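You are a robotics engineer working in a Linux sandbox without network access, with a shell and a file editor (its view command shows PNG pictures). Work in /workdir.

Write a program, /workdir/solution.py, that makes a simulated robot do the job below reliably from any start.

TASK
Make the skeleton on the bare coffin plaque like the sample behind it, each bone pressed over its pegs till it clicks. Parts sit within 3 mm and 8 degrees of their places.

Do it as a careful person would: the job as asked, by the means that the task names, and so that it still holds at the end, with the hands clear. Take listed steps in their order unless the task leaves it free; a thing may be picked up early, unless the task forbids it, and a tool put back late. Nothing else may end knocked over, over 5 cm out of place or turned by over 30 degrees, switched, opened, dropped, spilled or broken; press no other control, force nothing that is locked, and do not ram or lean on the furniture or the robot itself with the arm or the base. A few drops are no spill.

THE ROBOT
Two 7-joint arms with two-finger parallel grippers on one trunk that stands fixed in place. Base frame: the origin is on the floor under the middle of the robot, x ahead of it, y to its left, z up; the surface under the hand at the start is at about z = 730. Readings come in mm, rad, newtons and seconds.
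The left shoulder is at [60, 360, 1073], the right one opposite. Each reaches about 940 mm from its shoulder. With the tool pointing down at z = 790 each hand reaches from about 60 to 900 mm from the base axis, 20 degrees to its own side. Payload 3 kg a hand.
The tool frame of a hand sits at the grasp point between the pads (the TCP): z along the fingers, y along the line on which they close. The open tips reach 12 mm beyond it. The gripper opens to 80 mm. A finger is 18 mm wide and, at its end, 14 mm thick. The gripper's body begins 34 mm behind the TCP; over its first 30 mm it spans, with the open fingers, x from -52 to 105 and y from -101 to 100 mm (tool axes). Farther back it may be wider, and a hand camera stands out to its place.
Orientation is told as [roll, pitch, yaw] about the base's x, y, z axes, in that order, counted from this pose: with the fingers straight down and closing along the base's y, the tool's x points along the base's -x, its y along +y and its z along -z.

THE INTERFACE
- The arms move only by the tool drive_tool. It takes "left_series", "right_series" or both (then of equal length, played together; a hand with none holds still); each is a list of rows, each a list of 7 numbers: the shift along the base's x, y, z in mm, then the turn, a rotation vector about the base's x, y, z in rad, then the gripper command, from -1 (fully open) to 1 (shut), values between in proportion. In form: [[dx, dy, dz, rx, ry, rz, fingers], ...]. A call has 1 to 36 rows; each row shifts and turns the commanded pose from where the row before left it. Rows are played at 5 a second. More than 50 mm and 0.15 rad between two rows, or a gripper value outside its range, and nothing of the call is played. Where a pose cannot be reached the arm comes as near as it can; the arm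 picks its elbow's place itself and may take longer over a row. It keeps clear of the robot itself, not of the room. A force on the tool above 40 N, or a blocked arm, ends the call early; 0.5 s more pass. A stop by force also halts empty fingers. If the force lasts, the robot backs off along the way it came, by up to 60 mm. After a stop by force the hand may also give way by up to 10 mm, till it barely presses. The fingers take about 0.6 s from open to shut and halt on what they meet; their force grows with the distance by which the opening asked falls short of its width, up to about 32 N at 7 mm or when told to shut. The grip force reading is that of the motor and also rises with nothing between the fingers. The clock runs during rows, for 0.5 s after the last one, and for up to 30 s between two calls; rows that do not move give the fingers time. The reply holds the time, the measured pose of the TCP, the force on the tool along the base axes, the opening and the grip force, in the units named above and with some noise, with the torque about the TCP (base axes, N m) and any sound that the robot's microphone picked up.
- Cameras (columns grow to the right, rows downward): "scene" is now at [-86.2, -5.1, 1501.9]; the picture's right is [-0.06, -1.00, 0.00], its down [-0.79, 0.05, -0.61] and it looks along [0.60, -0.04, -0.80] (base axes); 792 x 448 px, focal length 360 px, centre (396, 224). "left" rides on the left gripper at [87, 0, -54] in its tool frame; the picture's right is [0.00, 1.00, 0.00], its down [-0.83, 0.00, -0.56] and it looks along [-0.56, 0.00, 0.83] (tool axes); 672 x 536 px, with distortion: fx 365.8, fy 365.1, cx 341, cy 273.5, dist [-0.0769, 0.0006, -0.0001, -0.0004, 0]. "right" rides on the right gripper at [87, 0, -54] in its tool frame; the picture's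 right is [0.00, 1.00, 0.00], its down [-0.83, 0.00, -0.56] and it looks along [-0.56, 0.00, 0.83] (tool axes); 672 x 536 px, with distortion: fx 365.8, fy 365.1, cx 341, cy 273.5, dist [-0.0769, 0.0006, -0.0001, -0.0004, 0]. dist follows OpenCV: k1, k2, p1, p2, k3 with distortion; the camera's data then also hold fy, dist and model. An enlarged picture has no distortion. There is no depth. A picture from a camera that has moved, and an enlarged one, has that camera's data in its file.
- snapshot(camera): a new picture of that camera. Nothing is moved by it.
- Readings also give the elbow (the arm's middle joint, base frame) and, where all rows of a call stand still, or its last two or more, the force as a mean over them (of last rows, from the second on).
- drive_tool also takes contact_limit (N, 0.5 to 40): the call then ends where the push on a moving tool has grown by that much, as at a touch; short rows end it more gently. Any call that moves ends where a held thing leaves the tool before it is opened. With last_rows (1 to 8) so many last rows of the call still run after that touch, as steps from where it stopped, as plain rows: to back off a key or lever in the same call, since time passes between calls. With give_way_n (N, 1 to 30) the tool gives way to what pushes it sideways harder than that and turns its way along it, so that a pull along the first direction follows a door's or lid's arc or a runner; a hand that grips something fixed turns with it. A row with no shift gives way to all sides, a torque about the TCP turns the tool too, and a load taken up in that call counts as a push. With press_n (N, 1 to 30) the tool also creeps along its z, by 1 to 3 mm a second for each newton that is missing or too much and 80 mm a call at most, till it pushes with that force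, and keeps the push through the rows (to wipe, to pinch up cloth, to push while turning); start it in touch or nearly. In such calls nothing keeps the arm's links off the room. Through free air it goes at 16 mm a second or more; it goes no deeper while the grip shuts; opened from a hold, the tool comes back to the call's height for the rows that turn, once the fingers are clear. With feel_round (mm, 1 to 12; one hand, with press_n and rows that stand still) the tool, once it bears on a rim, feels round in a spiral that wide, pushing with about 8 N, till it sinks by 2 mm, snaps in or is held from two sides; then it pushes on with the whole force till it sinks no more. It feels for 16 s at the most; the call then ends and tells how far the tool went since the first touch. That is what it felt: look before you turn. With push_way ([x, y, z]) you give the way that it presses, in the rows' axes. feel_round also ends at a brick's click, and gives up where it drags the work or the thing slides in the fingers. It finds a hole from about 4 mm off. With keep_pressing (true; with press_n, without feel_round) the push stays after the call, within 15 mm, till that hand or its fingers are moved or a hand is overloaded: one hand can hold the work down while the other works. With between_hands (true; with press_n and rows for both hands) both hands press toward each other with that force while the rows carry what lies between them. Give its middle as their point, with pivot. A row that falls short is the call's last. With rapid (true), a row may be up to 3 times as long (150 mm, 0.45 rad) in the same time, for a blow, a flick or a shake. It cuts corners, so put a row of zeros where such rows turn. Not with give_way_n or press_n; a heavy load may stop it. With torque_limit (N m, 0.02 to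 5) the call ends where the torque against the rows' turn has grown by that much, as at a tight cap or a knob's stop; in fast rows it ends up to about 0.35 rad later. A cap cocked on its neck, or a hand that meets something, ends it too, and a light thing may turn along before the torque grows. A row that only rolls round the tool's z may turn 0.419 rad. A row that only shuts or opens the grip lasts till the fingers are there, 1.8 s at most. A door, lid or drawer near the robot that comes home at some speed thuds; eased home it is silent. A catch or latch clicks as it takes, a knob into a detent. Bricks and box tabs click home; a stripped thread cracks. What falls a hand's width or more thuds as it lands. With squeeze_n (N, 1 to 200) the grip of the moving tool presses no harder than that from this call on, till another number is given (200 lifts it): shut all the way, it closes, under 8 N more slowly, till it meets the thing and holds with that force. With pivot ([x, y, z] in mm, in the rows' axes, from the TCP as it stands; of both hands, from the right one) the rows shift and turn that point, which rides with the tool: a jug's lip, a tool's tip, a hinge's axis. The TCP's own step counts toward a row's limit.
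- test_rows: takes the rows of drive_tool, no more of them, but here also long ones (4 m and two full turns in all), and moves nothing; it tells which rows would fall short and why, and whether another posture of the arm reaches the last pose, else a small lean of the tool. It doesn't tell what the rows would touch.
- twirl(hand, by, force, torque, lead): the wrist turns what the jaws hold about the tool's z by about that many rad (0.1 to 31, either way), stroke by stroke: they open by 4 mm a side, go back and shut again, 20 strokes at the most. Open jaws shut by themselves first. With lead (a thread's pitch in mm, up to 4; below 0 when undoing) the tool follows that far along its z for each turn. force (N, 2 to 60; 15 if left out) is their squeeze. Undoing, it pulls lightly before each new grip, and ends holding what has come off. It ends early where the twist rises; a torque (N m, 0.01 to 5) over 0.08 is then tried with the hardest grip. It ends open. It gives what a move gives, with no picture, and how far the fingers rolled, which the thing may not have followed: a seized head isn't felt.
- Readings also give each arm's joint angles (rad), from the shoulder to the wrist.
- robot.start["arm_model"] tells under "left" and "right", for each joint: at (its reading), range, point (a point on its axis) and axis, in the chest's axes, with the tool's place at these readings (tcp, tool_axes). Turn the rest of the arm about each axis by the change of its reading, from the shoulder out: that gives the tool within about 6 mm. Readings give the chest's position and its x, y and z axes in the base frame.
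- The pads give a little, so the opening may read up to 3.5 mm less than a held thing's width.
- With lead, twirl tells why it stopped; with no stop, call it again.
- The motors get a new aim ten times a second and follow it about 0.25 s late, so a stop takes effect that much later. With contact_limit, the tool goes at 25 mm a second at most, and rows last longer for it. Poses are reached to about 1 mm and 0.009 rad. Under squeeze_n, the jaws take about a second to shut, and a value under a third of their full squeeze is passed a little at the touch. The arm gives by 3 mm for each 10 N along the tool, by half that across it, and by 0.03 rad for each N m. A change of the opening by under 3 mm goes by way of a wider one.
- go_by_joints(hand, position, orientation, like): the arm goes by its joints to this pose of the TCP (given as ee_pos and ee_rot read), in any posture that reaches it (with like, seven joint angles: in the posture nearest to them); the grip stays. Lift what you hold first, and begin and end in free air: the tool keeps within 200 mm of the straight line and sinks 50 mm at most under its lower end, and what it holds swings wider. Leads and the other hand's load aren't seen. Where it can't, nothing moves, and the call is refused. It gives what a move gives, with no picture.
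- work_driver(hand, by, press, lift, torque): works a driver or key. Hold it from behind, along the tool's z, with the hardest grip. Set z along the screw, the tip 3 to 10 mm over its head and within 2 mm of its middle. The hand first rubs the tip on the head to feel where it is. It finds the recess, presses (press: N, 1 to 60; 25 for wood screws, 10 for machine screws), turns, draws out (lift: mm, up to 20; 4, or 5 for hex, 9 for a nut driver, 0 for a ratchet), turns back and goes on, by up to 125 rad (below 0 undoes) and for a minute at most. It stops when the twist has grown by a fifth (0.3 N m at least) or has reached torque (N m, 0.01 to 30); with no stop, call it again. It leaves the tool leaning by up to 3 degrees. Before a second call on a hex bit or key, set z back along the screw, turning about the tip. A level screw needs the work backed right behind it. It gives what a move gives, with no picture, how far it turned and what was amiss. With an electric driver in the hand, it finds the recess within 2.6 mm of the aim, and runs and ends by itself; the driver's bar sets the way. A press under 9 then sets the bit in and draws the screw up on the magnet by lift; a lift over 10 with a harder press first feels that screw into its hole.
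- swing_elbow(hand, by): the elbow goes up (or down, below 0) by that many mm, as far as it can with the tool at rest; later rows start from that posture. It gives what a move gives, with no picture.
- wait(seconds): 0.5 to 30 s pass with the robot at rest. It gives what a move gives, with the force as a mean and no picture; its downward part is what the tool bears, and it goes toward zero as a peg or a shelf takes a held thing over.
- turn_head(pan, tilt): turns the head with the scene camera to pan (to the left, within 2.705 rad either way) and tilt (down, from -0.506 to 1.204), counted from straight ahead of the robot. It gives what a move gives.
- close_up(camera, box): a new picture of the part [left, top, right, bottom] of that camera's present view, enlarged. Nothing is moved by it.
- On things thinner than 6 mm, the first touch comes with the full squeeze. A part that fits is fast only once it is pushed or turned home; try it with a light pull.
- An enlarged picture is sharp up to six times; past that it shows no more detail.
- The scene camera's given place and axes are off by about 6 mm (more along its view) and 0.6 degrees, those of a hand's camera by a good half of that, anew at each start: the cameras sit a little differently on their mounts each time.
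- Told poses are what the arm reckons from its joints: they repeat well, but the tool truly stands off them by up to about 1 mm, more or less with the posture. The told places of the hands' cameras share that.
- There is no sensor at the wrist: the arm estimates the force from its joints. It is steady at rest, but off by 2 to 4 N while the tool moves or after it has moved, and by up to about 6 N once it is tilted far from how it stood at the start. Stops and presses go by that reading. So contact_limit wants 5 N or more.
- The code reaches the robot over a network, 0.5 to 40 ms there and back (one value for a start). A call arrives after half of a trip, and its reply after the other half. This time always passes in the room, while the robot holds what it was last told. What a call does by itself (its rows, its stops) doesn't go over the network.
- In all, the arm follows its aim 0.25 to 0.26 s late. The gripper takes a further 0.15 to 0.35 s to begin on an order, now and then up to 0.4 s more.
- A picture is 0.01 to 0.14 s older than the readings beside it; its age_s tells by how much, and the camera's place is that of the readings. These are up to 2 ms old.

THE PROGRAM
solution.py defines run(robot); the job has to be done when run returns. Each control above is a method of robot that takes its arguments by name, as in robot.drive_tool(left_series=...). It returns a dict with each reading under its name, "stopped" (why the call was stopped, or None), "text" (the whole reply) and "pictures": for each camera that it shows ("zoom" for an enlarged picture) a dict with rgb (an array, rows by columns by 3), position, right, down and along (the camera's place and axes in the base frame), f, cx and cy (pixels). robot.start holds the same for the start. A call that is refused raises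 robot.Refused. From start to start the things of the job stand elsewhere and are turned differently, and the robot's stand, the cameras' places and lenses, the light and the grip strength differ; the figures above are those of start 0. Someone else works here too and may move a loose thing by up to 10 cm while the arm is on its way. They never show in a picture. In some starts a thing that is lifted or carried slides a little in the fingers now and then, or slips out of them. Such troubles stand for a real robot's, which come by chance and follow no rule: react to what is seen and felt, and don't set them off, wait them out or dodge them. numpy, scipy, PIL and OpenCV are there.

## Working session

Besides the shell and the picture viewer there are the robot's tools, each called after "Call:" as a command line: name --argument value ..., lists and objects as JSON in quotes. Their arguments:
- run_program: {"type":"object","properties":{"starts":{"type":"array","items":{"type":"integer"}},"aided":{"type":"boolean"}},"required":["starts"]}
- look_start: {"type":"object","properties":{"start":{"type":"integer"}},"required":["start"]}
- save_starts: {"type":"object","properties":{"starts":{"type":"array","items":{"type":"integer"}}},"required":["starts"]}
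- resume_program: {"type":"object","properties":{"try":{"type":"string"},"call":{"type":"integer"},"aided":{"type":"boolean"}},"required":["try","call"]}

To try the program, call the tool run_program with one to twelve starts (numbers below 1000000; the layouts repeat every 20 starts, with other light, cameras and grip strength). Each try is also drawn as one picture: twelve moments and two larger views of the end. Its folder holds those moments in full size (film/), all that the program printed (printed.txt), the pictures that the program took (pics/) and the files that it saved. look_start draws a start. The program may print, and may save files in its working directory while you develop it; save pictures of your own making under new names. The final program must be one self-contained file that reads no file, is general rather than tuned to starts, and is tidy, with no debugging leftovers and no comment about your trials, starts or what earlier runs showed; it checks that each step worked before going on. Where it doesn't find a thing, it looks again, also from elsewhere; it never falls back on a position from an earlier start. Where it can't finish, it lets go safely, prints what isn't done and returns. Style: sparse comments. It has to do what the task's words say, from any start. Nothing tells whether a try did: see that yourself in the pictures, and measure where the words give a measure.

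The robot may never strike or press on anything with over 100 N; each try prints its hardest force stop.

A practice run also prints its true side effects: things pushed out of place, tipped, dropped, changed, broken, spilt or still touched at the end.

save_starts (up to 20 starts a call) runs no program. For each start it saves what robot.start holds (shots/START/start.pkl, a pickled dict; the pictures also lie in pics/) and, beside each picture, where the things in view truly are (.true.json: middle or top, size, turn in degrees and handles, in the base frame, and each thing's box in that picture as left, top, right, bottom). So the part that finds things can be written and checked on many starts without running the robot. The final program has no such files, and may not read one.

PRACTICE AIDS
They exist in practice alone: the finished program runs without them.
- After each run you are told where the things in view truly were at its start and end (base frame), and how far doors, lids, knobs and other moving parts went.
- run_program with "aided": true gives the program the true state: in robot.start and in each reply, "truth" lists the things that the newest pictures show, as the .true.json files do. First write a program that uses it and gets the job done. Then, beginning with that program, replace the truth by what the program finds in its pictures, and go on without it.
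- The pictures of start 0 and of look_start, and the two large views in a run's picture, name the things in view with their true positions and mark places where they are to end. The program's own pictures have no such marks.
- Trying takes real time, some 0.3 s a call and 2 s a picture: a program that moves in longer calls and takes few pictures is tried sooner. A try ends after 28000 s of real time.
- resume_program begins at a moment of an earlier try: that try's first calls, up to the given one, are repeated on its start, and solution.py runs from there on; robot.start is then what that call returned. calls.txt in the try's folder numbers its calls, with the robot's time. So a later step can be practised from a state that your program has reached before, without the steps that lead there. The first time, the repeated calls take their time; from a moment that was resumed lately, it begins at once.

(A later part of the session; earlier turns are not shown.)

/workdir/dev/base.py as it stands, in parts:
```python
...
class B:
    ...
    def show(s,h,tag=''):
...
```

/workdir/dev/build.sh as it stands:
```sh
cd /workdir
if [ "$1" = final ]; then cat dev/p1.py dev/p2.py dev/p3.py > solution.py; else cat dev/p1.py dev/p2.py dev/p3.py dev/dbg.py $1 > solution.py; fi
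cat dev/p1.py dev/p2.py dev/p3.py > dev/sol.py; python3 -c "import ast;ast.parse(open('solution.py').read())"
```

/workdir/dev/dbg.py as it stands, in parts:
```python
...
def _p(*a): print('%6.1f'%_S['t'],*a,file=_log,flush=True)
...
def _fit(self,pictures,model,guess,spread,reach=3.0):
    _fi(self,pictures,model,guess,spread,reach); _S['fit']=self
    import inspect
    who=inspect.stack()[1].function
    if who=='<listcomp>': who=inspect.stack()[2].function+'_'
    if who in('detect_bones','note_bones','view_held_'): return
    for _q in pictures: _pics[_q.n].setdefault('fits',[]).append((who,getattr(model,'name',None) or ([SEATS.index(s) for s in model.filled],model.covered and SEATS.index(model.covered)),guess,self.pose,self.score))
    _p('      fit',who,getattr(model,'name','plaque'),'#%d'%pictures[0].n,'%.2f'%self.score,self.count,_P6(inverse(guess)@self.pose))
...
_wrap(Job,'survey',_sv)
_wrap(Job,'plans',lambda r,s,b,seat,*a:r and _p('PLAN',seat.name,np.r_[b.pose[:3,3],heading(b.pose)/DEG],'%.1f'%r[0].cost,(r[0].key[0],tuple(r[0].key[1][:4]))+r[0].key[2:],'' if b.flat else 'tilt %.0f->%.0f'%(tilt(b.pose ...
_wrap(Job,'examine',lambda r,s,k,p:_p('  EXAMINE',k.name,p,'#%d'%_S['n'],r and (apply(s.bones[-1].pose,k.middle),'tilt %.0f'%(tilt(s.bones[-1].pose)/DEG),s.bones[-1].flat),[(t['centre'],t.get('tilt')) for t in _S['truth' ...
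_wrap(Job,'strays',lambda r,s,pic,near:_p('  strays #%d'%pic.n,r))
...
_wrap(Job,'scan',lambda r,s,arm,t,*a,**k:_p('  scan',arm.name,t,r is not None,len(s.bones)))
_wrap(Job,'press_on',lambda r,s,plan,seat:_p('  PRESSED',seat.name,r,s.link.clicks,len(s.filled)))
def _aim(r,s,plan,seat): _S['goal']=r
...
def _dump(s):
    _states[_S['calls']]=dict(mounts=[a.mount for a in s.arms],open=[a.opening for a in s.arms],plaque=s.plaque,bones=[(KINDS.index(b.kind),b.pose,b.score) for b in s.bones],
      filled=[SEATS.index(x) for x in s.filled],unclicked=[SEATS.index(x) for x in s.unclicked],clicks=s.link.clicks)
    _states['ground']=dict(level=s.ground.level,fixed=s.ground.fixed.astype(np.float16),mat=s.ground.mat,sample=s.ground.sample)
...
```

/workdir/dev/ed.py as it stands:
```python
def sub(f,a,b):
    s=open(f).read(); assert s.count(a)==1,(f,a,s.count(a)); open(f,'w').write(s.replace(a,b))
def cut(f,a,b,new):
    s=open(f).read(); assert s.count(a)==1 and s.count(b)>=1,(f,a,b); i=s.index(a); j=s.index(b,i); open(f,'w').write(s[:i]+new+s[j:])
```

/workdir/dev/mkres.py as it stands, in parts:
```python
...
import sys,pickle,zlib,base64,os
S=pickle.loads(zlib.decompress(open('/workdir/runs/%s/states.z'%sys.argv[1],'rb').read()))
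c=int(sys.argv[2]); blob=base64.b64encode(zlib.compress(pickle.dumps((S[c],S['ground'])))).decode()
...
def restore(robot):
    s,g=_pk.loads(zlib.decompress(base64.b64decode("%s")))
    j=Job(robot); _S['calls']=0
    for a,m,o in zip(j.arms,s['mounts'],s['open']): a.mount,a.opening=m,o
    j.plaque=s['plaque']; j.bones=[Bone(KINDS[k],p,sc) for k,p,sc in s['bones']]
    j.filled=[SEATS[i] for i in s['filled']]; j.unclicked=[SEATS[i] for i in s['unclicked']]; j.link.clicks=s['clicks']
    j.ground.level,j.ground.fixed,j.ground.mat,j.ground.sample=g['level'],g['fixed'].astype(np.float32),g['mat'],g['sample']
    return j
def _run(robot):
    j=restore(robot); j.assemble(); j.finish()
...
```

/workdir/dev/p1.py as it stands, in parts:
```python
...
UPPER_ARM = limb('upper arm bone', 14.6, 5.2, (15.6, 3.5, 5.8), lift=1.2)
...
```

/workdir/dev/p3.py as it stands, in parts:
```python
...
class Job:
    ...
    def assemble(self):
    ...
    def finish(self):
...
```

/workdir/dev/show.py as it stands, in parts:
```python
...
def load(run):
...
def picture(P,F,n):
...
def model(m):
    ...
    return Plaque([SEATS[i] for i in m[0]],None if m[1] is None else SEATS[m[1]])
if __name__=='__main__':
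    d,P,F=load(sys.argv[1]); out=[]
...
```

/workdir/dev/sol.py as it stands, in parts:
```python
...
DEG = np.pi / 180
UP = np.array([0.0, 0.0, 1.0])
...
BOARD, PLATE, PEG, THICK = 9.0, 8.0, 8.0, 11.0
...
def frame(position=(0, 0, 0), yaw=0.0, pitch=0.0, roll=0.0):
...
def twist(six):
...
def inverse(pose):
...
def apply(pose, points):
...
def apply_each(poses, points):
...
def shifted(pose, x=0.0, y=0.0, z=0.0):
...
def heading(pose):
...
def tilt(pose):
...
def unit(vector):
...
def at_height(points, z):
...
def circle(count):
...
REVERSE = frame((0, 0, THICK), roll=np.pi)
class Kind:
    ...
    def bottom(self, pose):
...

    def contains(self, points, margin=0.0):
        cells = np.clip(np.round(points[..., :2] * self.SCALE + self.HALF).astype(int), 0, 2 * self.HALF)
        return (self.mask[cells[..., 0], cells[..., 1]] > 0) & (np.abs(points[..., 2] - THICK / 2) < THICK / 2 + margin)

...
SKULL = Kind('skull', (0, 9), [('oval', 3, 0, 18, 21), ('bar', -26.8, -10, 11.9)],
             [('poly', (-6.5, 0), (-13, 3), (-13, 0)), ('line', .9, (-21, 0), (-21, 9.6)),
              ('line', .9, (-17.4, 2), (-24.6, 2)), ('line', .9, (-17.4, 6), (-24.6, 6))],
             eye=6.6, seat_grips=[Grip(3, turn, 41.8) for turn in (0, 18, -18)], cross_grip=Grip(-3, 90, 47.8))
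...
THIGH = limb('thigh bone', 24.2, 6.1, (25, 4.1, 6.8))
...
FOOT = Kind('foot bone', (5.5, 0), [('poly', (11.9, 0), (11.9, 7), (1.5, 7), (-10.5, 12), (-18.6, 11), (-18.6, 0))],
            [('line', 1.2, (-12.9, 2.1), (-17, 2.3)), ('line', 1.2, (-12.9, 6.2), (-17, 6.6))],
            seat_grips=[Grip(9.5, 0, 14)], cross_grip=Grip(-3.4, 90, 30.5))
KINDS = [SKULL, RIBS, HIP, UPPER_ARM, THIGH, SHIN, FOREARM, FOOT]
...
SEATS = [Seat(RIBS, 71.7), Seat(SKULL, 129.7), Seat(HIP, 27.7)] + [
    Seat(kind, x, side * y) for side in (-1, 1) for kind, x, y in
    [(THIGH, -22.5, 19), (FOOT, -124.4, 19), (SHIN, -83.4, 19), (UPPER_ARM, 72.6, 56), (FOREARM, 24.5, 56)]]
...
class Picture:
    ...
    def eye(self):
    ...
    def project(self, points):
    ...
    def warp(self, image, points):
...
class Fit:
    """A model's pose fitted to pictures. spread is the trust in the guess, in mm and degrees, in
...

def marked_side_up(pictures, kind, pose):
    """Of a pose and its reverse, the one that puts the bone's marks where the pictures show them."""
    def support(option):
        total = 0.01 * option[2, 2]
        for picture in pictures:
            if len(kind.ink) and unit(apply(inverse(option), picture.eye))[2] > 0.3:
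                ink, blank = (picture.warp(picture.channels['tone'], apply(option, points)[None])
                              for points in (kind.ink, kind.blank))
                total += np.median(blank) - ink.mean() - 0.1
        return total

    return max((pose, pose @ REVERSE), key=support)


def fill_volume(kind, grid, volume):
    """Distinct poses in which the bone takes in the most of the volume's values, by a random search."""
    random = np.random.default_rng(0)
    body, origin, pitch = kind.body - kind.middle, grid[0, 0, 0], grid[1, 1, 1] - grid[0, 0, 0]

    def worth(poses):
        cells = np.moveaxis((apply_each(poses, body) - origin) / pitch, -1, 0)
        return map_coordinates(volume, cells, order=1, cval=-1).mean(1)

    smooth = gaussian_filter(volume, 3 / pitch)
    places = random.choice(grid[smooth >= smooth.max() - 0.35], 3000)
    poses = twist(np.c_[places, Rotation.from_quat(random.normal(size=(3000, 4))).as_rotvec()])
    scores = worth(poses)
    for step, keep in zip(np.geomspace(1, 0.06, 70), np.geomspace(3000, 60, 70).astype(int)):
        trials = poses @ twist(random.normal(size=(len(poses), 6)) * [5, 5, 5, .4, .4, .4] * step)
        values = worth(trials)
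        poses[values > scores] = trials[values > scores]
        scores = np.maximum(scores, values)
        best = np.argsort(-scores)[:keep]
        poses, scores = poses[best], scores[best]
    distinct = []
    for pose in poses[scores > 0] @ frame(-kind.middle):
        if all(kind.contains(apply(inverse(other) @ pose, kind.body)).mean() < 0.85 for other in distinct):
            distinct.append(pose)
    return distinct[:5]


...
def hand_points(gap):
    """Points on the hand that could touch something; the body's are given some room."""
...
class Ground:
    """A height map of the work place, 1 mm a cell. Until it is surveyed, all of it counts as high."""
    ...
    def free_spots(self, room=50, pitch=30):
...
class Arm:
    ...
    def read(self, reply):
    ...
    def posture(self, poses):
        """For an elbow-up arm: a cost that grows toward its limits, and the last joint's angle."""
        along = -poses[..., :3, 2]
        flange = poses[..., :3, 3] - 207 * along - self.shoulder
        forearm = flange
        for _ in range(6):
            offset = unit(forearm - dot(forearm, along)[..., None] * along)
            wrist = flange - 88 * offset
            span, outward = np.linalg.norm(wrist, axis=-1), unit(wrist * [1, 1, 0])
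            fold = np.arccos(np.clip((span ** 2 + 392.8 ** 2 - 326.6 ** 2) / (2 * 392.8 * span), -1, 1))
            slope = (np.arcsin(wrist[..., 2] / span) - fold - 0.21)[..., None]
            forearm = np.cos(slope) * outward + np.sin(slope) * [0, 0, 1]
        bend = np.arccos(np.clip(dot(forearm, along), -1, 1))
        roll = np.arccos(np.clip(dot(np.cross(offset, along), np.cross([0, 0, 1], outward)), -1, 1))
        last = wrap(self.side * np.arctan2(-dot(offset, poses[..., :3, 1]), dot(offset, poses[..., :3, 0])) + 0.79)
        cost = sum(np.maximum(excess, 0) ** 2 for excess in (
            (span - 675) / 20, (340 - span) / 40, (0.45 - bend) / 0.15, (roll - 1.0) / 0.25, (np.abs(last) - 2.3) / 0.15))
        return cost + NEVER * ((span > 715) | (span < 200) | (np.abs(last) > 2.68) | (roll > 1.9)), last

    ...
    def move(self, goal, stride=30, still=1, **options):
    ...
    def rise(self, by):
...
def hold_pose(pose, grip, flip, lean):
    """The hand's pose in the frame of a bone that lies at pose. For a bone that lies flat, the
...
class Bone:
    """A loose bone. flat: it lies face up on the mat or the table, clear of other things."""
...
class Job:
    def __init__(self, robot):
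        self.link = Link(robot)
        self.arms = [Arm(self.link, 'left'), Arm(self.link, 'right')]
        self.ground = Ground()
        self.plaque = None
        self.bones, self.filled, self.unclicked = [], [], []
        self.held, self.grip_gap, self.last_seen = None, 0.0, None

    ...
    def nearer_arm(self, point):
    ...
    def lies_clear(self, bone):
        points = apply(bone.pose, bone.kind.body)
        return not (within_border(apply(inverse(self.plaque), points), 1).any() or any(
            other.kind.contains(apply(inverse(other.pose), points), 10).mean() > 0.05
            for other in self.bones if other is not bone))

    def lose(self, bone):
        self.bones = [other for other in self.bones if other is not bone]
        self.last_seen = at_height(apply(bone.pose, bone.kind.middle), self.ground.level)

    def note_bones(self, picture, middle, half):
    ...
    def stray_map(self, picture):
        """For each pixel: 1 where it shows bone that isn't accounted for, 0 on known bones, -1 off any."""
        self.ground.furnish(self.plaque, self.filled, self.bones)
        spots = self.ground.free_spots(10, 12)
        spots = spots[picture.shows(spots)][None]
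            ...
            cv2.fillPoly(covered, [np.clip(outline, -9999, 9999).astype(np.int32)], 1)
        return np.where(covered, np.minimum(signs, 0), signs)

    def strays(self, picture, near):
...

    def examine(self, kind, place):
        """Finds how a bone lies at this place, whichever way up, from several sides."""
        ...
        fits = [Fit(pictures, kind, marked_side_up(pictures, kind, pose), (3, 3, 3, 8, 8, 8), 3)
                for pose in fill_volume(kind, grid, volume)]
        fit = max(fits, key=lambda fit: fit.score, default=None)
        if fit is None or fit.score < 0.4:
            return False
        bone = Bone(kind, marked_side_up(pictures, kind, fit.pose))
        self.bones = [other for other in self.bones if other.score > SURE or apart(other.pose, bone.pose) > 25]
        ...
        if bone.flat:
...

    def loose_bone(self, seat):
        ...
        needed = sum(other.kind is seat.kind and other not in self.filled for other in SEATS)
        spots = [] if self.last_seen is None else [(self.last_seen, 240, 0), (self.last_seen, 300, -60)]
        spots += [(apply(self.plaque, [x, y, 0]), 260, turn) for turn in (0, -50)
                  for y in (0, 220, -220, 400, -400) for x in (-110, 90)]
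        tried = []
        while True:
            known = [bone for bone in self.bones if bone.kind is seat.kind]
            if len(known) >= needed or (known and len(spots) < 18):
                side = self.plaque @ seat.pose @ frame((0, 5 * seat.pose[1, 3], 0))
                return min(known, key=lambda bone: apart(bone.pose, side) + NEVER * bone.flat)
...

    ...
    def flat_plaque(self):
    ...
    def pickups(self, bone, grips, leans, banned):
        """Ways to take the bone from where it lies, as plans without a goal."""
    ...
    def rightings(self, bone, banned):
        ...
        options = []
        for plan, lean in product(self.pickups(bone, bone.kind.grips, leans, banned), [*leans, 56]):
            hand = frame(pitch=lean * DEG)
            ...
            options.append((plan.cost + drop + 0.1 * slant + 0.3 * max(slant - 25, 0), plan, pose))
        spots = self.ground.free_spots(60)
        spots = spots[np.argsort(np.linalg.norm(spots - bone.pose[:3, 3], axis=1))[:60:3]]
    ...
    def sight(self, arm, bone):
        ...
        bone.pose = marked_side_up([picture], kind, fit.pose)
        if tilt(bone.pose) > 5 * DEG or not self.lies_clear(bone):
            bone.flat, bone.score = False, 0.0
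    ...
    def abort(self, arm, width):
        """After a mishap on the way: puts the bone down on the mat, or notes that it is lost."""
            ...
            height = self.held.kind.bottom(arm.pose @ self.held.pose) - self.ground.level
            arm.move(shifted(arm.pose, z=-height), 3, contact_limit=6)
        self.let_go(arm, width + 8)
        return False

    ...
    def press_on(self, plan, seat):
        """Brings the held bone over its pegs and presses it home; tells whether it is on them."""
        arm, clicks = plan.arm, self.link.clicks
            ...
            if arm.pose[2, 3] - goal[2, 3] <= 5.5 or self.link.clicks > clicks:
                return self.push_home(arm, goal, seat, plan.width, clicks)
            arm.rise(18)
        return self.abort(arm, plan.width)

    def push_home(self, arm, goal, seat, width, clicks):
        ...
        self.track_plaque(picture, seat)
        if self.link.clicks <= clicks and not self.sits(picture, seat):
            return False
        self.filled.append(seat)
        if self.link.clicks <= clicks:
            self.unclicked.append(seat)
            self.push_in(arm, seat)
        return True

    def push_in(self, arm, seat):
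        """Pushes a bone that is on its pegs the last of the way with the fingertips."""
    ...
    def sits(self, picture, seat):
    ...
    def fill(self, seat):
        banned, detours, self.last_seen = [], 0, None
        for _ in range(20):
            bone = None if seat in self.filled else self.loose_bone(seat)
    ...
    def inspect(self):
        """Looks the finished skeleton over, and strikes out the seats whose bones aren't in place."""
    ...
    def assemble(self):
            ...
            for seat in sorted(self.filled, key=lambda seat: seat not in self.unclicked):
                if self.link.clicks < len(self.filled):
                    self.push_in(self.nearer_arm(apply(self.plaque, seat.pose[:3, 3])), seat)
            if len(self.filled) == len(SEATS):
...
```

View /tmp/show.png

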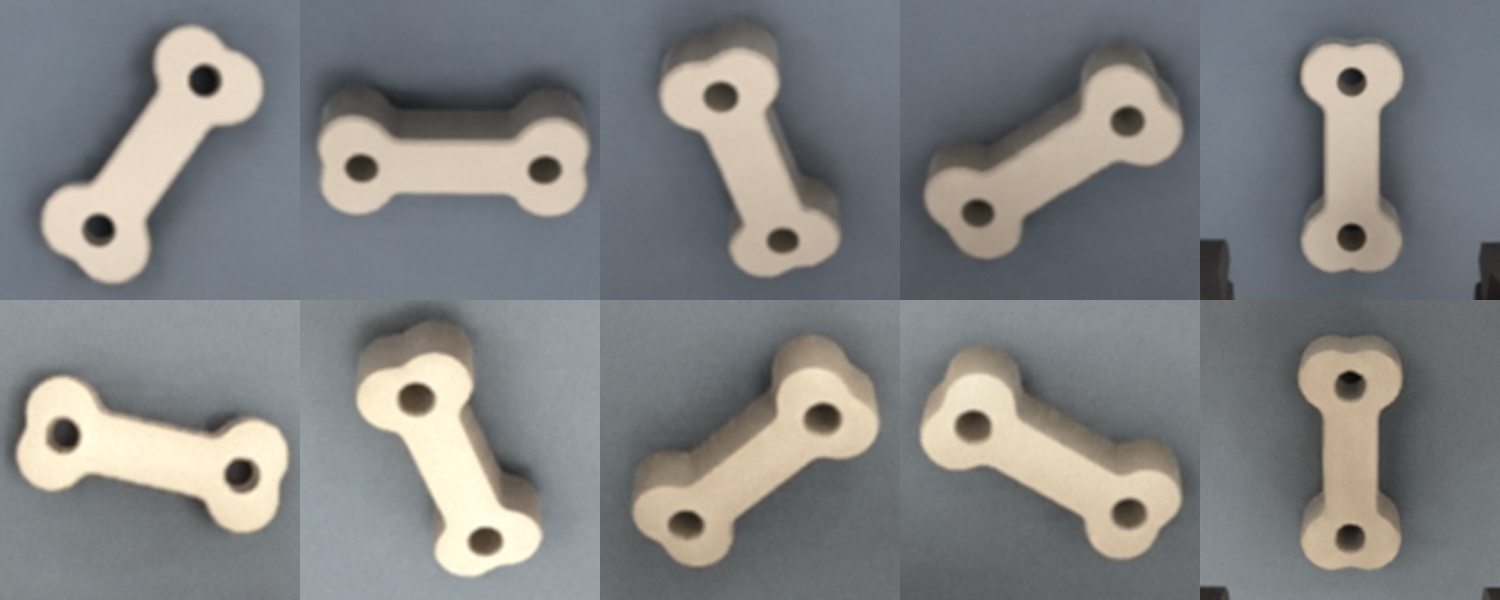

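```bash
cd /workdir; cat > /tmp/h.py <<'E'
import sys; sys.path.insert(0,'/workdir/dev')
from show import *
def rad(pic,pose,kind):
    out=[]
    for h in kind.holes:
        r=np.arange(1.2,4.2,.05); pts=at_height(h+circle(32)[:,None]*r[:,None],THICK)
        p=pic.warp(pic.rgb[...,0],apply(pose,pts)); p=(p-p[:,:6].mean(1,keepdims=True))/(p[:,-6:].mean(1,keepdims=True)-p[:,:6].mean(1,keepdims=True))
        out.append(np.mean(r[(p<.5).sum(1).clip(0,len(r)-1)]))
    return np.array(out)
for run in ['014_start5','014_start8','014_start2','014_start4','013_start23']:
    d,P,F=load(run); s=run+' '
    for n,p in enumerate(P):
        f=[x for x in p.get('fits',[]) if x[0] in('sight',) and x[1] in('upper arm bone','thigh bone') and x[4]>.7]
        if f:
            pic=picture(P,F,n); s+='#%d%s %.2f %.2f | '%(n,f[-1][1][0],*rad(pic,f[-1][3],model(f[-1][1])))
    print(s)
E
python3 /tmp/h.py; grep -n 'upper arm' runs/014_start8/log.txt | grep 'sight\|PRESS' | head
```

```text
014_start5 #38t 2.77 2.83 | #62u 2.90 2.86 | #75t 2.76 2.64 | #90u 2.77 2.82 | #97u 2.65 2.62 | 
014_start8 #114t 2.84 2.69 | #145u 2.81 2.79 | #148u 2.71 2.70 | #164t 2.78 2.83 | #167t 2.86 2.90 | #206u 2.82 2.85 | 
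014_start2 #44t 2.70 2.82 | #47t 2.72 2.79 | #65u 2.80 2.83 | #72u 2.67 2.69 | #74u 2.81 2.85 | #99t 2.69 2.83 | #120u 2.73 2.77 | #126u 2.73 2.75 | 
014_start4 #84t 2.78 2.87 | #108u 2.80 2.79 | #118t 2.90 2.85 | #121t 2.85 2.86 | #124t 2.76 2.78 | #151u 2.84 2.78 | #154u 2.81 2.82 | 
013_start23 #5u 2.77 2.43 | #11u 2.70 2.68 | #18u 2.75 2.78 | #20u 2.76 2.78 | 
268: 777.8       fit sight upper arm bone #145 0.91 160 [-0.14 -0.09 -0.    0.    0.    0.06]
273: 795.5   PRESSED right upper arm bone False 5 5
278: 810.8       fit sight upper arm bone #148 0.96 160 [0.11 0.07 0.   0.   0.   0.02]
299: 855.6   PRESSED right upper arm bone True 5 6
447:1218.5       fit sight upper arm bone #206 0.95 160 [ 0.13  0.01 -0.   -0.   -0.    0.01]
459:1237.9   PRESSED left upper arm bone True 10 11
```

```bash
cd /workdir; python3 dev/show.py 014_start4 26 27 28 29; cp /tmp/show.png /tmp/s1.png; python3 dev/show.py 014_start8 32 33 34 35; python3 -c "
import cv2,numpy as np
a,b=cv2.imread('/tmp/s1.png'),cv2.imread('/tmp/show.png'); cv2.imwrite('/tmp/show.png',cv2.resize(np.hstack([a,b]),None,fx=.6,fy=.6,interpolation=cv2.INTER_AREA))"
```

```text
(no output)
```

View /tmp/show.png

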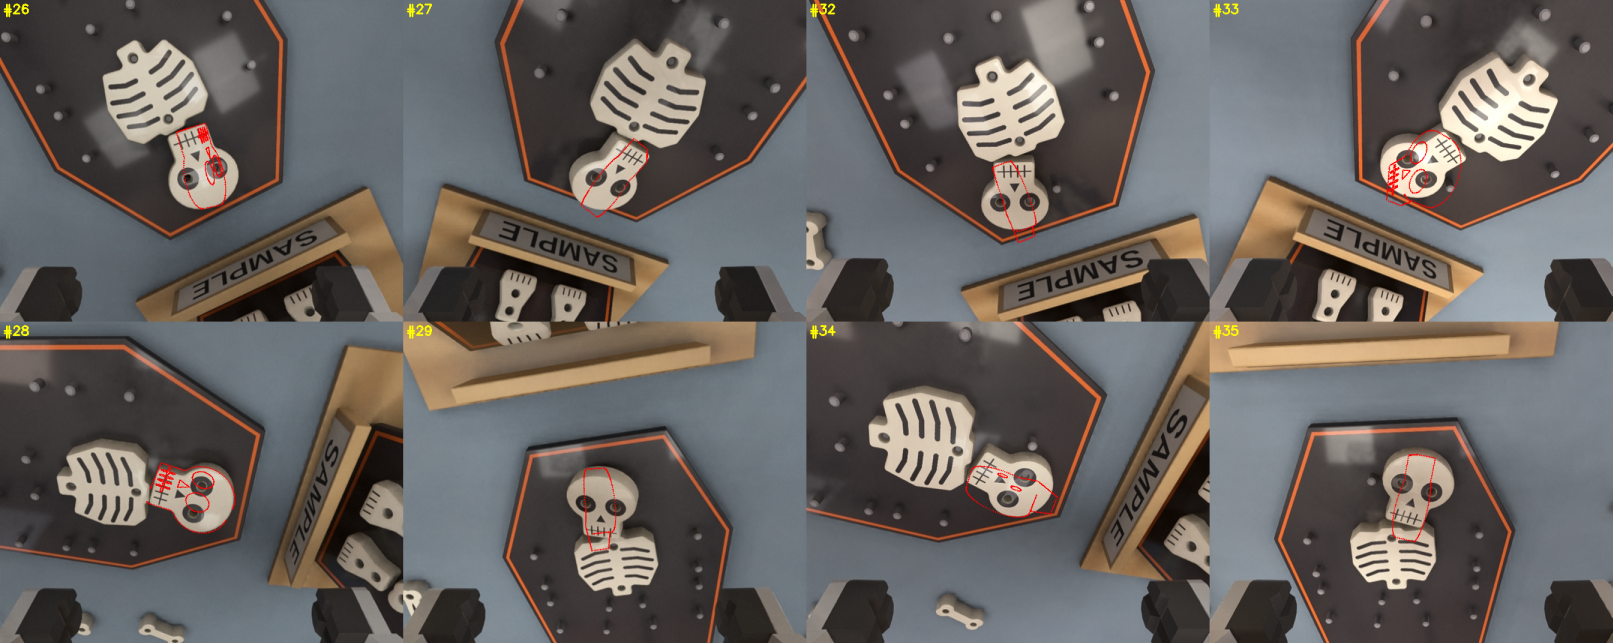

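```bash
cd /workdir; cat > /tmp/e.py <<'E'
import sys; sys.path.insert(0,'/workdir/dev')
from ed import *
f='/workdir/dev/p1.py'
cut(f,'def fill_volume(','    smooth = gaussian_filter','''def fill_volume(kind, grid, volume, eyes):
    """Distinct poses in which the bone explains the most of a volume's evidence, by a random search."""
    random = np.random.default_rng(0)
    body, origin, pitch = kind.body - kind.middle, grid[0, 0, 0], grid[1, 1, 1] - grid[0, 0, 0]
    sights = unit(eyes - grid.mean((0, 1, 2)))
    areas = np.r_[np.ptp(kind.rim, axis=0)[1::-1] * THICK, kind.mask.sum() / kind.SCALE ** 2]

    def worth(poses):
        cells = np.moveaxis((apply_each(poses, body) - origin) / pitch, -1, 0)
        shown = (np.abs(sights @ poses[:, :3, :3]) @ areas).mean(1)
        return map_coordinates(volume, cells, order=1, cval=-1).mean(1) * shown

''')
f='/workdir/dev/p3.py'
sub(f,"fill_volume(kind, grid, volume)]","fill_volume(kind, grid, volume, np.array([p.eye for p in pictures]))]")
sub(f,'''        return np.where(covered, np.minimum(signs, 0), signs)
''','''        outlines = cv2.findContours(np.uint8((signs > 0) > covered), cv2.RETR_EXTERNAL, cv2.CHAIN_APPROX_NONE)[0]
        enclosed = cv2.drawContours(np.zeros_like(covered), outlines, -1, 1, -1)
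        return np.where(covered, 0, np.where(enclosed & (signs < 0), 0.4, signs)).astype(np.float32)
''')
E
python3 /tmp/e.py; sh dev/build.sh; cat > dev/tex.py <<'E'
"""offline test of examine on recorded views"""
import sys,re,zlib,time; sys.path.insert(0,'/workdir/dev')
from show import *
import sol
from types import SimpleNamespace as NS
def cases(run):
    d,P,F=load(run); S=pickle.loads(zlib.decompress(open(d+'/states.z','rb').read())); call=None
    for l in open(d+'/log.txt'):
        l=l.replace('np.','').replace('array','')
        if '-- call' in l: call=int(l.split()[-1])
        m=re.search(r'EXAMINE ([a-z ]+) \[(.*?)\] #(\d+) .*?(\[\(\[.*|\[\])$',l.strip())
        if m:
            j=Job.__new__(Job); s,g=S[call],S['ground']; G=j.ground=Ground()
            G.level,G.fixed,G.mat,G.sample=g['level'],g['fixed'].astype(np.float32),g['mat'],g['sample']
            j.plaque=s['plaque']; j.filled=[SEATS[i] for i in s['filled']]; j.last_seen=np.eye(4)
            place=np.array(m.group(2).split(),float); n=int(m.group(3))
            j.bones=[Bone(KINDS[k],p,sc) for k,p,sc in s['bones'] if np.linalg.norm(p[:2,3]-place[:2])>15]
            yield j,model(m.group(1)),place,n,eval(m.group(4)),(P,F)
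if __name__=='__main__':
  fi=Fit.__init__; sc=[]
  def g(s,*a): fi(s,*a); sc.append('%.2f/%.0f'%(s.score,tilt(s.pose)/DEG))
  Fit.__init__=g; out=[]
  for run in sys.argv[1:]:
    neg=0
    for j,kind,place,n,truth,(P,F) in cases(run):
        if not truth:
            neg+=1
            if neg>3: continue
        pics=[picture(P,F,i) for i in range(n-3,n+1)]; it=iter(pics); sc.clear()
        if len(out)<12 and truth:
            u,v=pics[2].project(place).astype(int); m=((j.stray_map(pics[2])+1)*127).astype(np.uint8)
            out.append(np.hstack([cv2.getRectSubPix(x,(200,200),(float(u),float(v))) for x in (cv2.imread(F[n-1]),cv2.cvtColor(m,8))]))
        j.nearer_arm=lambda p:None; j.look=lambda *a:next(it); t=time.time()
        r=j.examine(kind,place); b=j.bones[-1] if r else None
        print(run[4:],n,kind.name[:5],r and (apply(b.pose,kind.middle).round(0),round(tilt(b.pose)/DEG),b.flat),truth,' '.join(sc),'%.0fs'%(time.time()-t),flush=True)
  while len(out)%3: out.append(out[0]*0)
  cv2.imwrite('/tmp/show.png',np.vstack([np.hstack(out[i:i+3]) for i in range(0,len(out),3)]))
E
python3 dev/tex.py 014_start8 014_start4 014_start2 014_start5 2>&1 | sed 's/array//g; s/np\.//g'
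```

```text
start8 35 skull (([749.,  69., 753.]), 1, False_) [([749.0, 69.0, 752.0], 0)] 0.82/1 0.82/1 1s
start8 39 skull False [] 0.13/128 0.15/52 0.15/58 0.16/47 0.16/41 1s
start8 44 skull (([749.,  69., 753.]), 1, False_) [([749.0, 69.0, 752.0], 0)] 0.81/1 0.82/1 0.81/1 1s
start8 48 skull False [] 0.16/93 0.17/91 0.17/94 0.16/90 0.24/83 1s
start8 53 skull False []  1s
start8 129 foot  (([498.,  71., 759.]), 35, False_) [([498.0, 71.0, 758.0], 33)] 0.89/35 0.89/35 0.89/35 0.86/145 0.89/35 1s
start8 181 shin  (([612., -30., 745.]), 179, False_) [([613.0, -30.0, 744.0], 180)] 0.86/179 0.86/179 0.86/179 0.86/179 0.86/179 1s
start8 191 shin  (([570., -61., 749.]), 89, False_) [([571.0, -60.0, 749.0], 90)] 0.82/89 0.82/89 0.52/99 0.81/89 0.81/89 1s
start8 198 shin  (([512., -63., 749.]), 90, False_) [([512.0, -62.0, 749.0], 90)] 0.74/90 0.58/101 0.74/90 0.74/90 0.74/90 1s
start8 241 skull (([754.,  66., 753.]), 1, False_) [([754.0, 65.0, 752.0], 0)] 0.82/1 0.82/1 1s
start8 271 skull (([754.,  66., 753.]), 1, False_) [([754.0, 65.0, 752.0], 0)] 0.79/1 0.79/1 0.79/1 1s
start4 29 skull (([650.,  37., 758.]), 14, False_) [([650.0, 37.0, 758.0], 14)] 0.84/14 0.84/14 1s
start4 34 skull (([650.,  36., 758.]), 14, False_) [([650.0, 37.0, 758.0], 14)] 0.84/14 0.84/14 1s
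start4 38 skull False [] 0.15/65 0.16/61 0.14/63 0.24/101 0.21/75 1s
start4 42 skull False [] 0.19/116 0.12/44 0.14/42 0.19/117 0.13/44 1s
start4 47 skull False [] 0.20/122 0.20/122 0.22/123 0.25/113 0.21/123 1s
start4 95 foot  (([ 444., -161.,  748.]), 90, False_) [([443.0, -162.0, 749.0], 90)] 0.71/90 0.71/90 0.65/91 0.41/89 0.71/90 1s
start4 179 skull (([650.,  36., 758.]), 14, False_) [([650.0, 36.0, 758.0], 14)] 0.82/14 0.82/14 1s
start4 201 skull (([650.,  36., 758.]), 14, False_) [([650.0, 36.0, 758.0], 14)] 0.84/14 0.84/14 0.84/14 0.84/14 1s
start2 24 rib c (([664., -18., 759.]), 14, False_) [([663.0, -17.0, 759.0], 14)] 0.65/14 0.65/14 0.65/14 0.65/14 0.65/14 2s
start2 71 upper (([ 712., -153.,  749.]), 41, False_) [([711.0, -153.0, 749.0], 40)] 0.77/41 0.77/41 0.77/41 0.77/41 1s
start2 85 forea (([ 642., -120.,  756.]), 9, False_) [([641.0, -119.0, 757.0], 9)] 0.84/9 0.84/9 0.84/9 0.84/9 0.84/9 1s
start2 137 forea (([689., -26., 758.]), 44, False_) [([688.0, -26.0, 758.0], 43)] 0.85/44 0.84/44 0.85/44 0.84/44 0.84/44 1s
start5 49 foot  (([555., -30., 752.]), 1, False_) [([553.0, -30.0, 752.0], 0)] 0.88/1 0.88/1 0.88/1 0.88/1 0.88/1 1s
start5 96 upper (([560.,  54., 745.]), 0, True) [([561.0, 54.0, 744.0], 180)] 0.73/2 0.73/2 0.73/2 0.73/2 0.70/2 1s
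```

View /tmp/show.png

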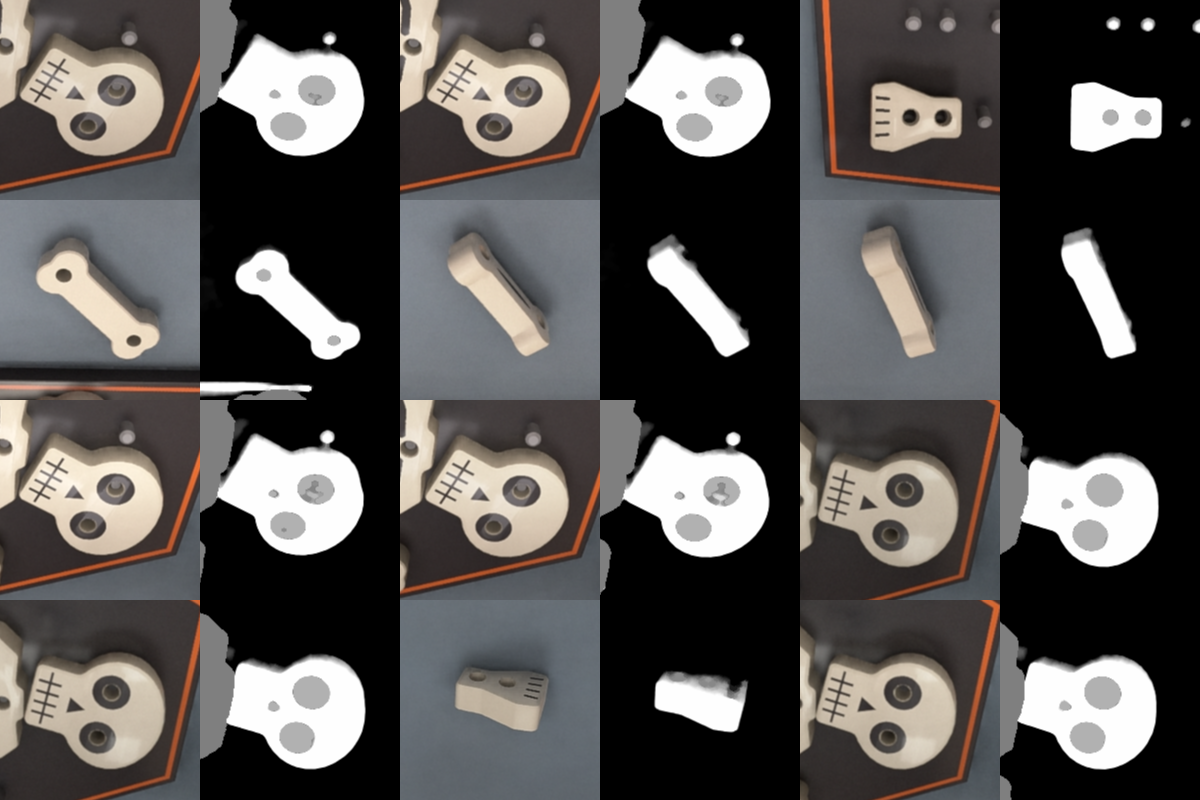

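```bash
cd /workdir; awk '$1>=1100 && $1<=1200' runs/014_start8/log.txt | grep -v 'fit examine' | cut -c1-210; grep -n '' runs/014_start8/calls.txt | sed -n '796,806p' | cut -c1-200; python3 dev/show.py 014_start8 192 193
```

```text
1106.7   EXAMINE shin bone [570.47 -61.31 753.09] #191 (array([570.34, -60.64, 749.  ]), 'tilt 89', np.False_) [([571.0, -60.0, 749.0], 90)]
1106.7 PLAN left shin bone [575.09 -57.87 748.88 120.24] 5.4 ('left', (0, 90, 51.599999999999994, 0), 0, 42) tilt 89->22 [571.76 -58.98 120.  ]
1119.8       fit sight shin bone #192 0.97 142 [ 0.56 -1.21  0.25 -3.26  0.2  -0.47]
1129.2   pick False gap 70.2 of 51.599999999999994
1129.2       fit sight shin bone #193 0.00 142 [-0.    0.01 -0.04  0.02  0.05  0.01]
1129.2    sight FALSE
1129.2 -- call 831
1137.7   scan right [570.34 -60.64 739.09] True 2
1137.7   strays #194 [array([511.81, -63.08, 753.09]), array([607.52,  41.89, 753.09]), array([509.44,  18.67, 753.09])]
1150.5   EXAMINE shin bone [511.81 -63.08 753.09] #198 (array([511.98, -63.1 , 749.12]), 'tilt 90', np.False_) [([512.0, -62.0, 749.0], 90)]
1150.5 PLAN left shin bone [517.21 -61.4  749.1  -71.94] 6.3 ('left', (0, 90, 51.599999999999994, 0), 0, -15) tilt 90->25 [571.15 -88.   -30.  ]
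1164.0       fit sight shin bone #199 0.88 264 [-1.48  0.01 -0.18  2.62 -0.23 -0.08]
1171.2   pick True gap 50.8 of 51.599999999999994
1180.2 -- call 865
1187.5   scan right [569.78 -90.22 739.09] True 3
1187.5   strays #200 [array([514.74,  17.76, 753.09])]
1187.5 PLAN left shin bone [570.37 -87.94 739.09 150.34] 0.0 ('right', (0, 0, 13.0, 0), 1, 30)  seat
1191.5       fit sight shin bone #201 0.90 240 [-0.13  0.11  0.   -0.   -0.    0.03]
1197.8       fit view_held shin bone #202 0.85 186 [-0.59  1.36  0.15  0.01  0.29 -0.5 ]
1199.4   pick True gap 12.2 of 13.0
796:796 1076.7 s test_rows
797:797 1079.8 s drive_tool
798:798 1079.8 s close_up
799:799 1081.7 s test_rows
800:800 1084.2 s drive_tool
801:801 1084.2 s close_up
802:802 1085.6 s test_rows
803:803 1088.3 s drive_tool
804:804 1088.3 s close_up
805:805 1089.7 s test_rows
806:806 1092.8 s drive_tool
```

View /tmp/show.png

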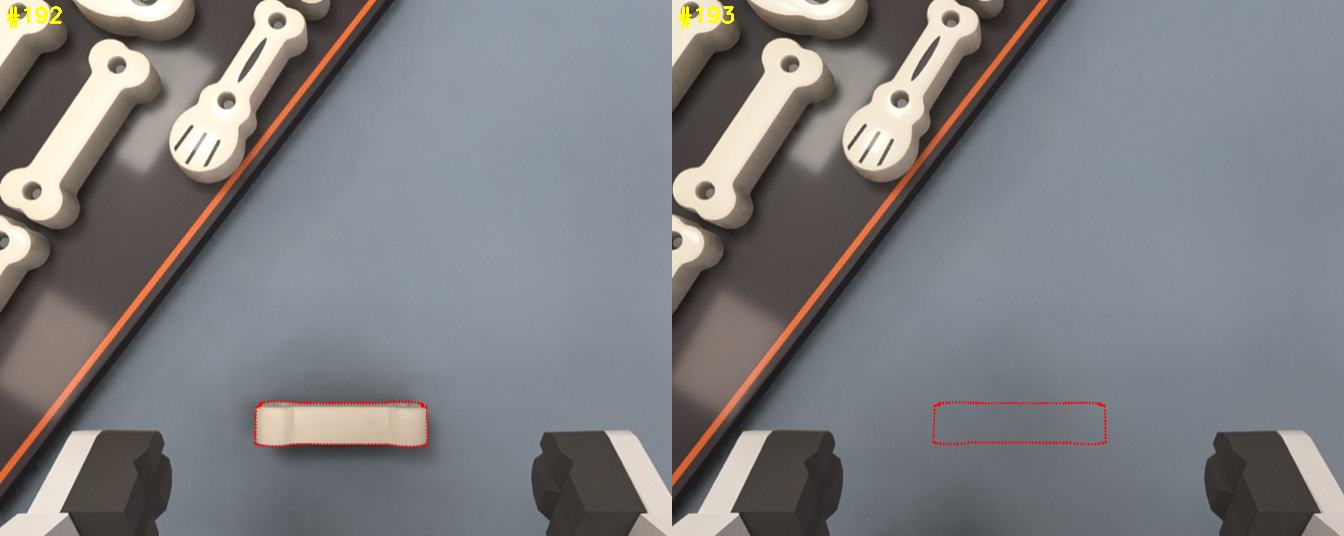

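```bash
cd /workdir; cat > /tmp/e.py <<'E'
import sys; sys.path.insert(0,'/workdir/dev')
from ed import *
f='/workdir/dev/p1.py'
sub(f,'''    def contains(self, points''','''    def rests(self, hold):
        """For each lean of the hand at release, in whole degrees: the bone's tilt once it has rolled
        to rest, and how far it has to roll."""
        leans = np.arange(360)
        ups = (twist(np.outer(leans * DEG, [0, 0, 0, 0, 1, 0])) @ inverse(hold))[:, 2, :3]
        height = ((self.middle - self.corners) @ ups.T).max(0)
        downhill = np.argmin([np.roll(height, 1), height, np.roll(height, -1)], 0) - 1
        rest = leans
        for _ in range(120):
            rest = rest + downhill[rest % 360]
        return np.arccos(np.clip(ups[rest % 360, 2], -1, 1)) / DEG, np.abs(rest - leans)

    def contains(self, points''')
sub(f,'''def marked_side_up(pictures, kind, pose):
    """Of a pose and its reverse, the one that puts the bone's marks where the pictures show them."""
    def support(option):
        total = 0.01 * option[2, 2]
''','''def marked_side_up(pictures, kind, pose, expected=UP):
    """Of a pose and its reverse, the one that puts the bone's marks where the pictures show them.
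    Where they show none, the one whose face is nearer to the expected way."""
    def support(option):
        total = 0.01 * option[:3, 2] @ expected
''')
f='/workdir/dev/p2.py'
sub(f,'''            (span - 675) / 20, (340 - span) / 40, (0.45 - bend) / 0.15, (roll - 1.0) / 0.25, (np.abs(last) - 2.3) / 0.15))''',
'''            (span - 675) / 20, (340 - span) / 40, (0.45 - bend) / 0.15, (roll - 1.0) / 0.25, (np.abs(last) - 2.3) / 0.15,
            (-self.side * poses[..., 1, 3] - 170) / 30))''')
f='/workdir/dev/p3.py'
sub(f,"self.held, self.grip_gap, self.last_seen = None, 0.0, None","self.held, self.grip_gap = None, 0.0\n        self.lost, self.dropped = None, set()")
sub(f,"points), 1).any() or any(","points), 5).any() or any(")
sub(f,"        self.last_seen = at_height(apply(bone.pose, bone.kind.middle), self.ground.level)\n","        self.lost = bone\n")
sub(f,"def examine(self, kind, place):","def examine(self, kind, place, expected=UP):")
sub(f,"fit.score < 0.4:\n            return False\n        bone = Bone(kind, marked_side_up(pictures, kind, fit.pose))","fit.score < 0.45:\n            return False\n        bone = Bone(kind, marked_side_up(pictures, kind, fit.pose, expected))")
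sub(f,'''        spots = [] if self.last_seen is None else [(self.last_seen, 240, 0), (self.last_seen, 300, -60)]
''','''        spots = []
        if self.lost:
            place = at_height(apply(self.lost.pose, seat.kind.middle), self.ground.level + THICK)
            spots += [(place, 240, 0), (place, 300, -60)]
            if tilt(self.lost.pose) > 45 * DEG:
                self.examine(seat.kind, place, self.lost.pose[:3, 2])
            self.lost = None
''')
cut(f,'''        for plan, lean in product(self.pickups(bone, bone.kind.grips, leans, banned), [*leans, 56]):''','        spots = self.ground.free_spots(60)','''        for plan in sorted(self.pickups(bone, bone.kind.grips, leans, banned), key=lambda plan: plan.cost)[:70]:
            tilts, rolls = bone.kind.rests(plan.hold)
            for lean in [*leans, 56]:
                hand = frame(pitch=lean * DEG)
                pose = hand @ inverse(plan.hold)
                drop = max(bone.kind.bottom(pose) - apply(hand, hand_points(plan.width))[:, 2].min() + 1, 0)
                pose = shifted(pose, *-at_height(apply(pose, bone.kind.middle), bone.kind.bottom(pose) - drop))
                outcome = 0.3 * max(tilts[lean - 5], tilts[lean + 5]) + 0.15 * rolls[lean]
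                options.append((plan.cost + drop + outcome, plan, pose))
''')
sub(f,"if tilt(bone.pose) > 5 * DEG or not self.lies_clear(bone):","if fit.score < 0.55 or tilt(bone.pose) > 5 * DEG or not self.lies_clear(bone):")
sub(f,'''            arm.move(shifted(arm.pose, z=-height), 3, contact_limit=6)
''','''            arm.move(shifted(arm.pose, z=-height), 3, contact_limit=6)
        self.dropped.add(self.held.kind)
''')
sub(f,'''        if self.link.clicks <= clicks and not self.sits(picture, seat):
            return False
        self.filled.append(seat)
        if self.link.clicks <= clicks:
            self.unclicked.append(seat)
            self.push_in(arm, seat)
        return True
''','''        if self.link.clicks > clicks or self.sits(picture, seat):
            self.accept(arm, seat, self.link.clicks > clicks)

    def accept(self, arm, seat, clicked):
        """Enters a bone that is on its pegs. One without marks that has been dropped and won't click
        lies face down, and has to come off again."""
        self.filled.append(seat)
        self.lost = None
        if not clicked:
            self.unclicked.append(seat)
            self.push_in(arm, seat)
        if seat in self.unclicked and seat.kind in self.dropped and not len(seat.kind.ink):
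            self.filled.remove(seat)
            self.unclicked.remove(seat)
            self.bones.append(Bone(seat.kind, self.flat_plaque() @ seat.pose @ REVERSE, flat=False))
''')
sub(f,'''                self.filled.append(seat)
                self.unclicked += [seat] * (self.link.clicks < len(self.filled))
                self.push_in(self.nearer_arm(bone.pose[:3, 3]), seat)
''','''                clicked = self.link.clicks > len(self.filled) - len(self.unclicked)
                self.accept(self.nearer_arm(bone.pose[:3, 3]), seat, clicked)
''')
sub(f,'''        """Brings the held bone over its pegs and presses it home; tells whether it is on them."""''','''        """Brings the held bone over its pegs and presses it home, or else puts it aside."""''')
sub(f,'''                return self.push_home(arm, goal, seat, plan.width, clicks)
            arm.rise(18)
        return self.abort(arm, plan.width)''','''                self.push_home(arm, goal, seat, plan.width, clicks)
                return
            arm.rise(18)
        self.abort(arm, plan.width)''')
sub(f,"banned, detours, self.last_seen = [], 0, None\n        for _ in range(20):","banned, detours, self.lost = [], 0, None\n        for _ in range(25):")
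sub(f,'''                if self.link.clicks < len(self.filled):
                    self.push_in''','''                if seat in self.unclicked or self.link.clicks < len(self.filled) - len(self.unclicked):
                    self.push_in''')
f='/workdir/dev/dbg.py'
sub(f,"lambda r,s,k,p:_p('  EXAMINE'","lambda r,s,k,p,*a:_p('  EXAMINE'")
sub(f,"_p('  PRESSED',seat.name,r,","_p('  PRESSED',seat.name,seat in s.filled,")
sub(f,"r and _p('PLAN',seat.name,np.r_[b.pose[:3,3],heading(b.pose)/DEG],","r and _p('PLAN',seat.name,np.round(np.r_[b.pose[:3,3],heading(b.pose)/DEG]),")
sub(f,"tuple(r[0].key[1][:4])","tuple(round(float(x)) for x in r[0].key[1][:4])")
sub(f,"np.r_[r[0].goal[:2,3],heading(r[0].goal)/DEG]","np.round(np.r_[r[0].goal[:2,3],heading(r[0].goal)/DEG])")
sub(f,"(apply(s.bones[-1].pose,k.middle),'tilt","(np.round(apply(s.bones[-1].pose,k.middle)),'tilt")
sub(f,"'view_held_')","'view_held_')")
sub(f,"if who=='<listcomp>': who=inspect.stack()[2].function+'_'","if self.score<.6 and who=='view_held' and spread[4]==10 or who=='view_held' and spread[4]==10: return")
sub(f,"filled=[SEATS.index(x) for x in s.filled],","dropped=[KINDS.index(k) for k in s.dropped],flat=[b.flat for b in s.bones],lost=s.lost and (KINDS.index(s.lost.kind),s.lost.pose),filled=[SEATS.index(x) for x in s.filled],")
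f='/workdir/dev/mkres.py'
sub(f,"    return j\n","""    j.dropped={KINDS[k] for k in s.get('dropped',[])}
    for b,fl in zip(j.bones,s.get('flat',[])): b.flat=fl
    lb=Job.loose_bone; once=[s.get('lost')]
    def first(self,seat):
        l=once and once.pop()
        if l: self.lost=Bone(KINDS[l[0]],l[1])
        return lb(self,seat)
    Job.loose_bone=first
    return j
""")
E
python3 /tmp/e.py; sed -i 's/j.last_seen=np.eye(4)/j.lost=None/' dev/tex.py; sh dev/build.sh; grep -n last_seen dev/p3.py; python3 - <<'E'
import sys; sys.path.insert(0,'/workdir/dev')
from sol import *
for k in (THIGH,SKULL,FOOT):
  for g in k.grips[:1]+k.grips[-2:-1]:
    t,r=k.rests(hold_pose(REVERSE,g,0,-25*DEG)); print(k.name,g[:2],[(l,round(t[l]),int(r[l])) for l in (-25,0,30,42,50,56,61)])
E
grep -n 'call\|PRESSED left upper' runs/014_start5/log.txt | tail -8
```

```text
thigh bone (0, 0) [(-25, 180, 0), (0, 180, 25), (30, 180, 55), (42, 180, 67), (50, 180, 75), (56, 90, 9), (61, 90, 4)]
thigh bone (0, 90) [(-25, 180, 0), (0, 180, 25), (30, 180, 55), (42, 90, 23), (50, 90, 15), (56, 90, 9), (61, 90, 4)]
skull (3, 0) [(-25, 180, 0), (0, 180, 25), (30, 180, 55), (42, 180, 67), (50, 180, 75), (56, 90, 9), (61, 90, 4)]
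skull (-3, 90) [(-25, 180, 0), (0, 180, 25), (30, 180, 55), (42, 180, 67), (50, 180, 75), (56, 90, 9), (61, 90, 4)]
foot bone (9.5, 0) [(-25, 180, 0), (0, 180, 25), (30, 180, 55), (42, 180, 67), (50, 90, 15), (56, 90, 9), (61, 90, 4)]
foot bone (-3.4, 90) [(-25, 180, 0), (0, 180, 25), (30, 180, 55), (42, 90, 23), (50, 90, 15), (56, 90, 9), (61, 90, 4)]
217: 467.1 -- call 372
228: 484.3    !! drive_tool ['heard: snap'] call 390
232: 489.4 -- call 393
239: 510.9   PRESSED left upper arm bone False 11 11
240: 510.9 -- call 409
271: 580.9   PRESSED left upper arm bone True 11 12
272: 580.9 -- call 463
283: 600.4    !! drive_tool ['heard: snap'] call 481
```

```bash
cd /workdir; cat > /tmp/e.py <<'E'
import sys; sys.path.insert(0,'/workdir/dev')
from ed import *
f='/workdir/dev/p1.py'
sub(f,"""to rest, and how far it has to roll.\"\"\"""","""to rest, how far it has to roll, and how high its middle then is.\"\"\"""")
sub(f,"np.abs(rest - leans)\n","np.abs(rest - leans), height[rest % 360]\n")
f='/workdir/dev/p3.py'
sub(f,"tilts, rolls = ","tilts, rolls, heights = ")
sub(f,"[*leans, 56]","[*leans, 56, 60]")
sub(f,"max(tilts[lean - 5], tilts[lean + 5]) + 0.15 * rolls[lean]","max(tilts[lean - 4], tilts[lean + 4]) + 0.15 * rolls[lean] + 0.3 * heights[lean]")
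E
python3 /tmp/e.py; cat > dev/x3.py <<'E'

def _run(robot):
    j=restore(robot); j.dropped.add(UPPER_ARM)
    lb=Job.loose_bone
    def first(s,seat):
        if not _S.get('once'): _S['once']=1; s.lost=Bone(UPPER_ARM,frame((604,67,800)))
        return lb(s,seat)
    Job.loose_bone=first
    j.assemble(); j.finish()
E
python3 dev/mkres.py 014_start5 409 dev/x3.py
```

```text
(no output)
```

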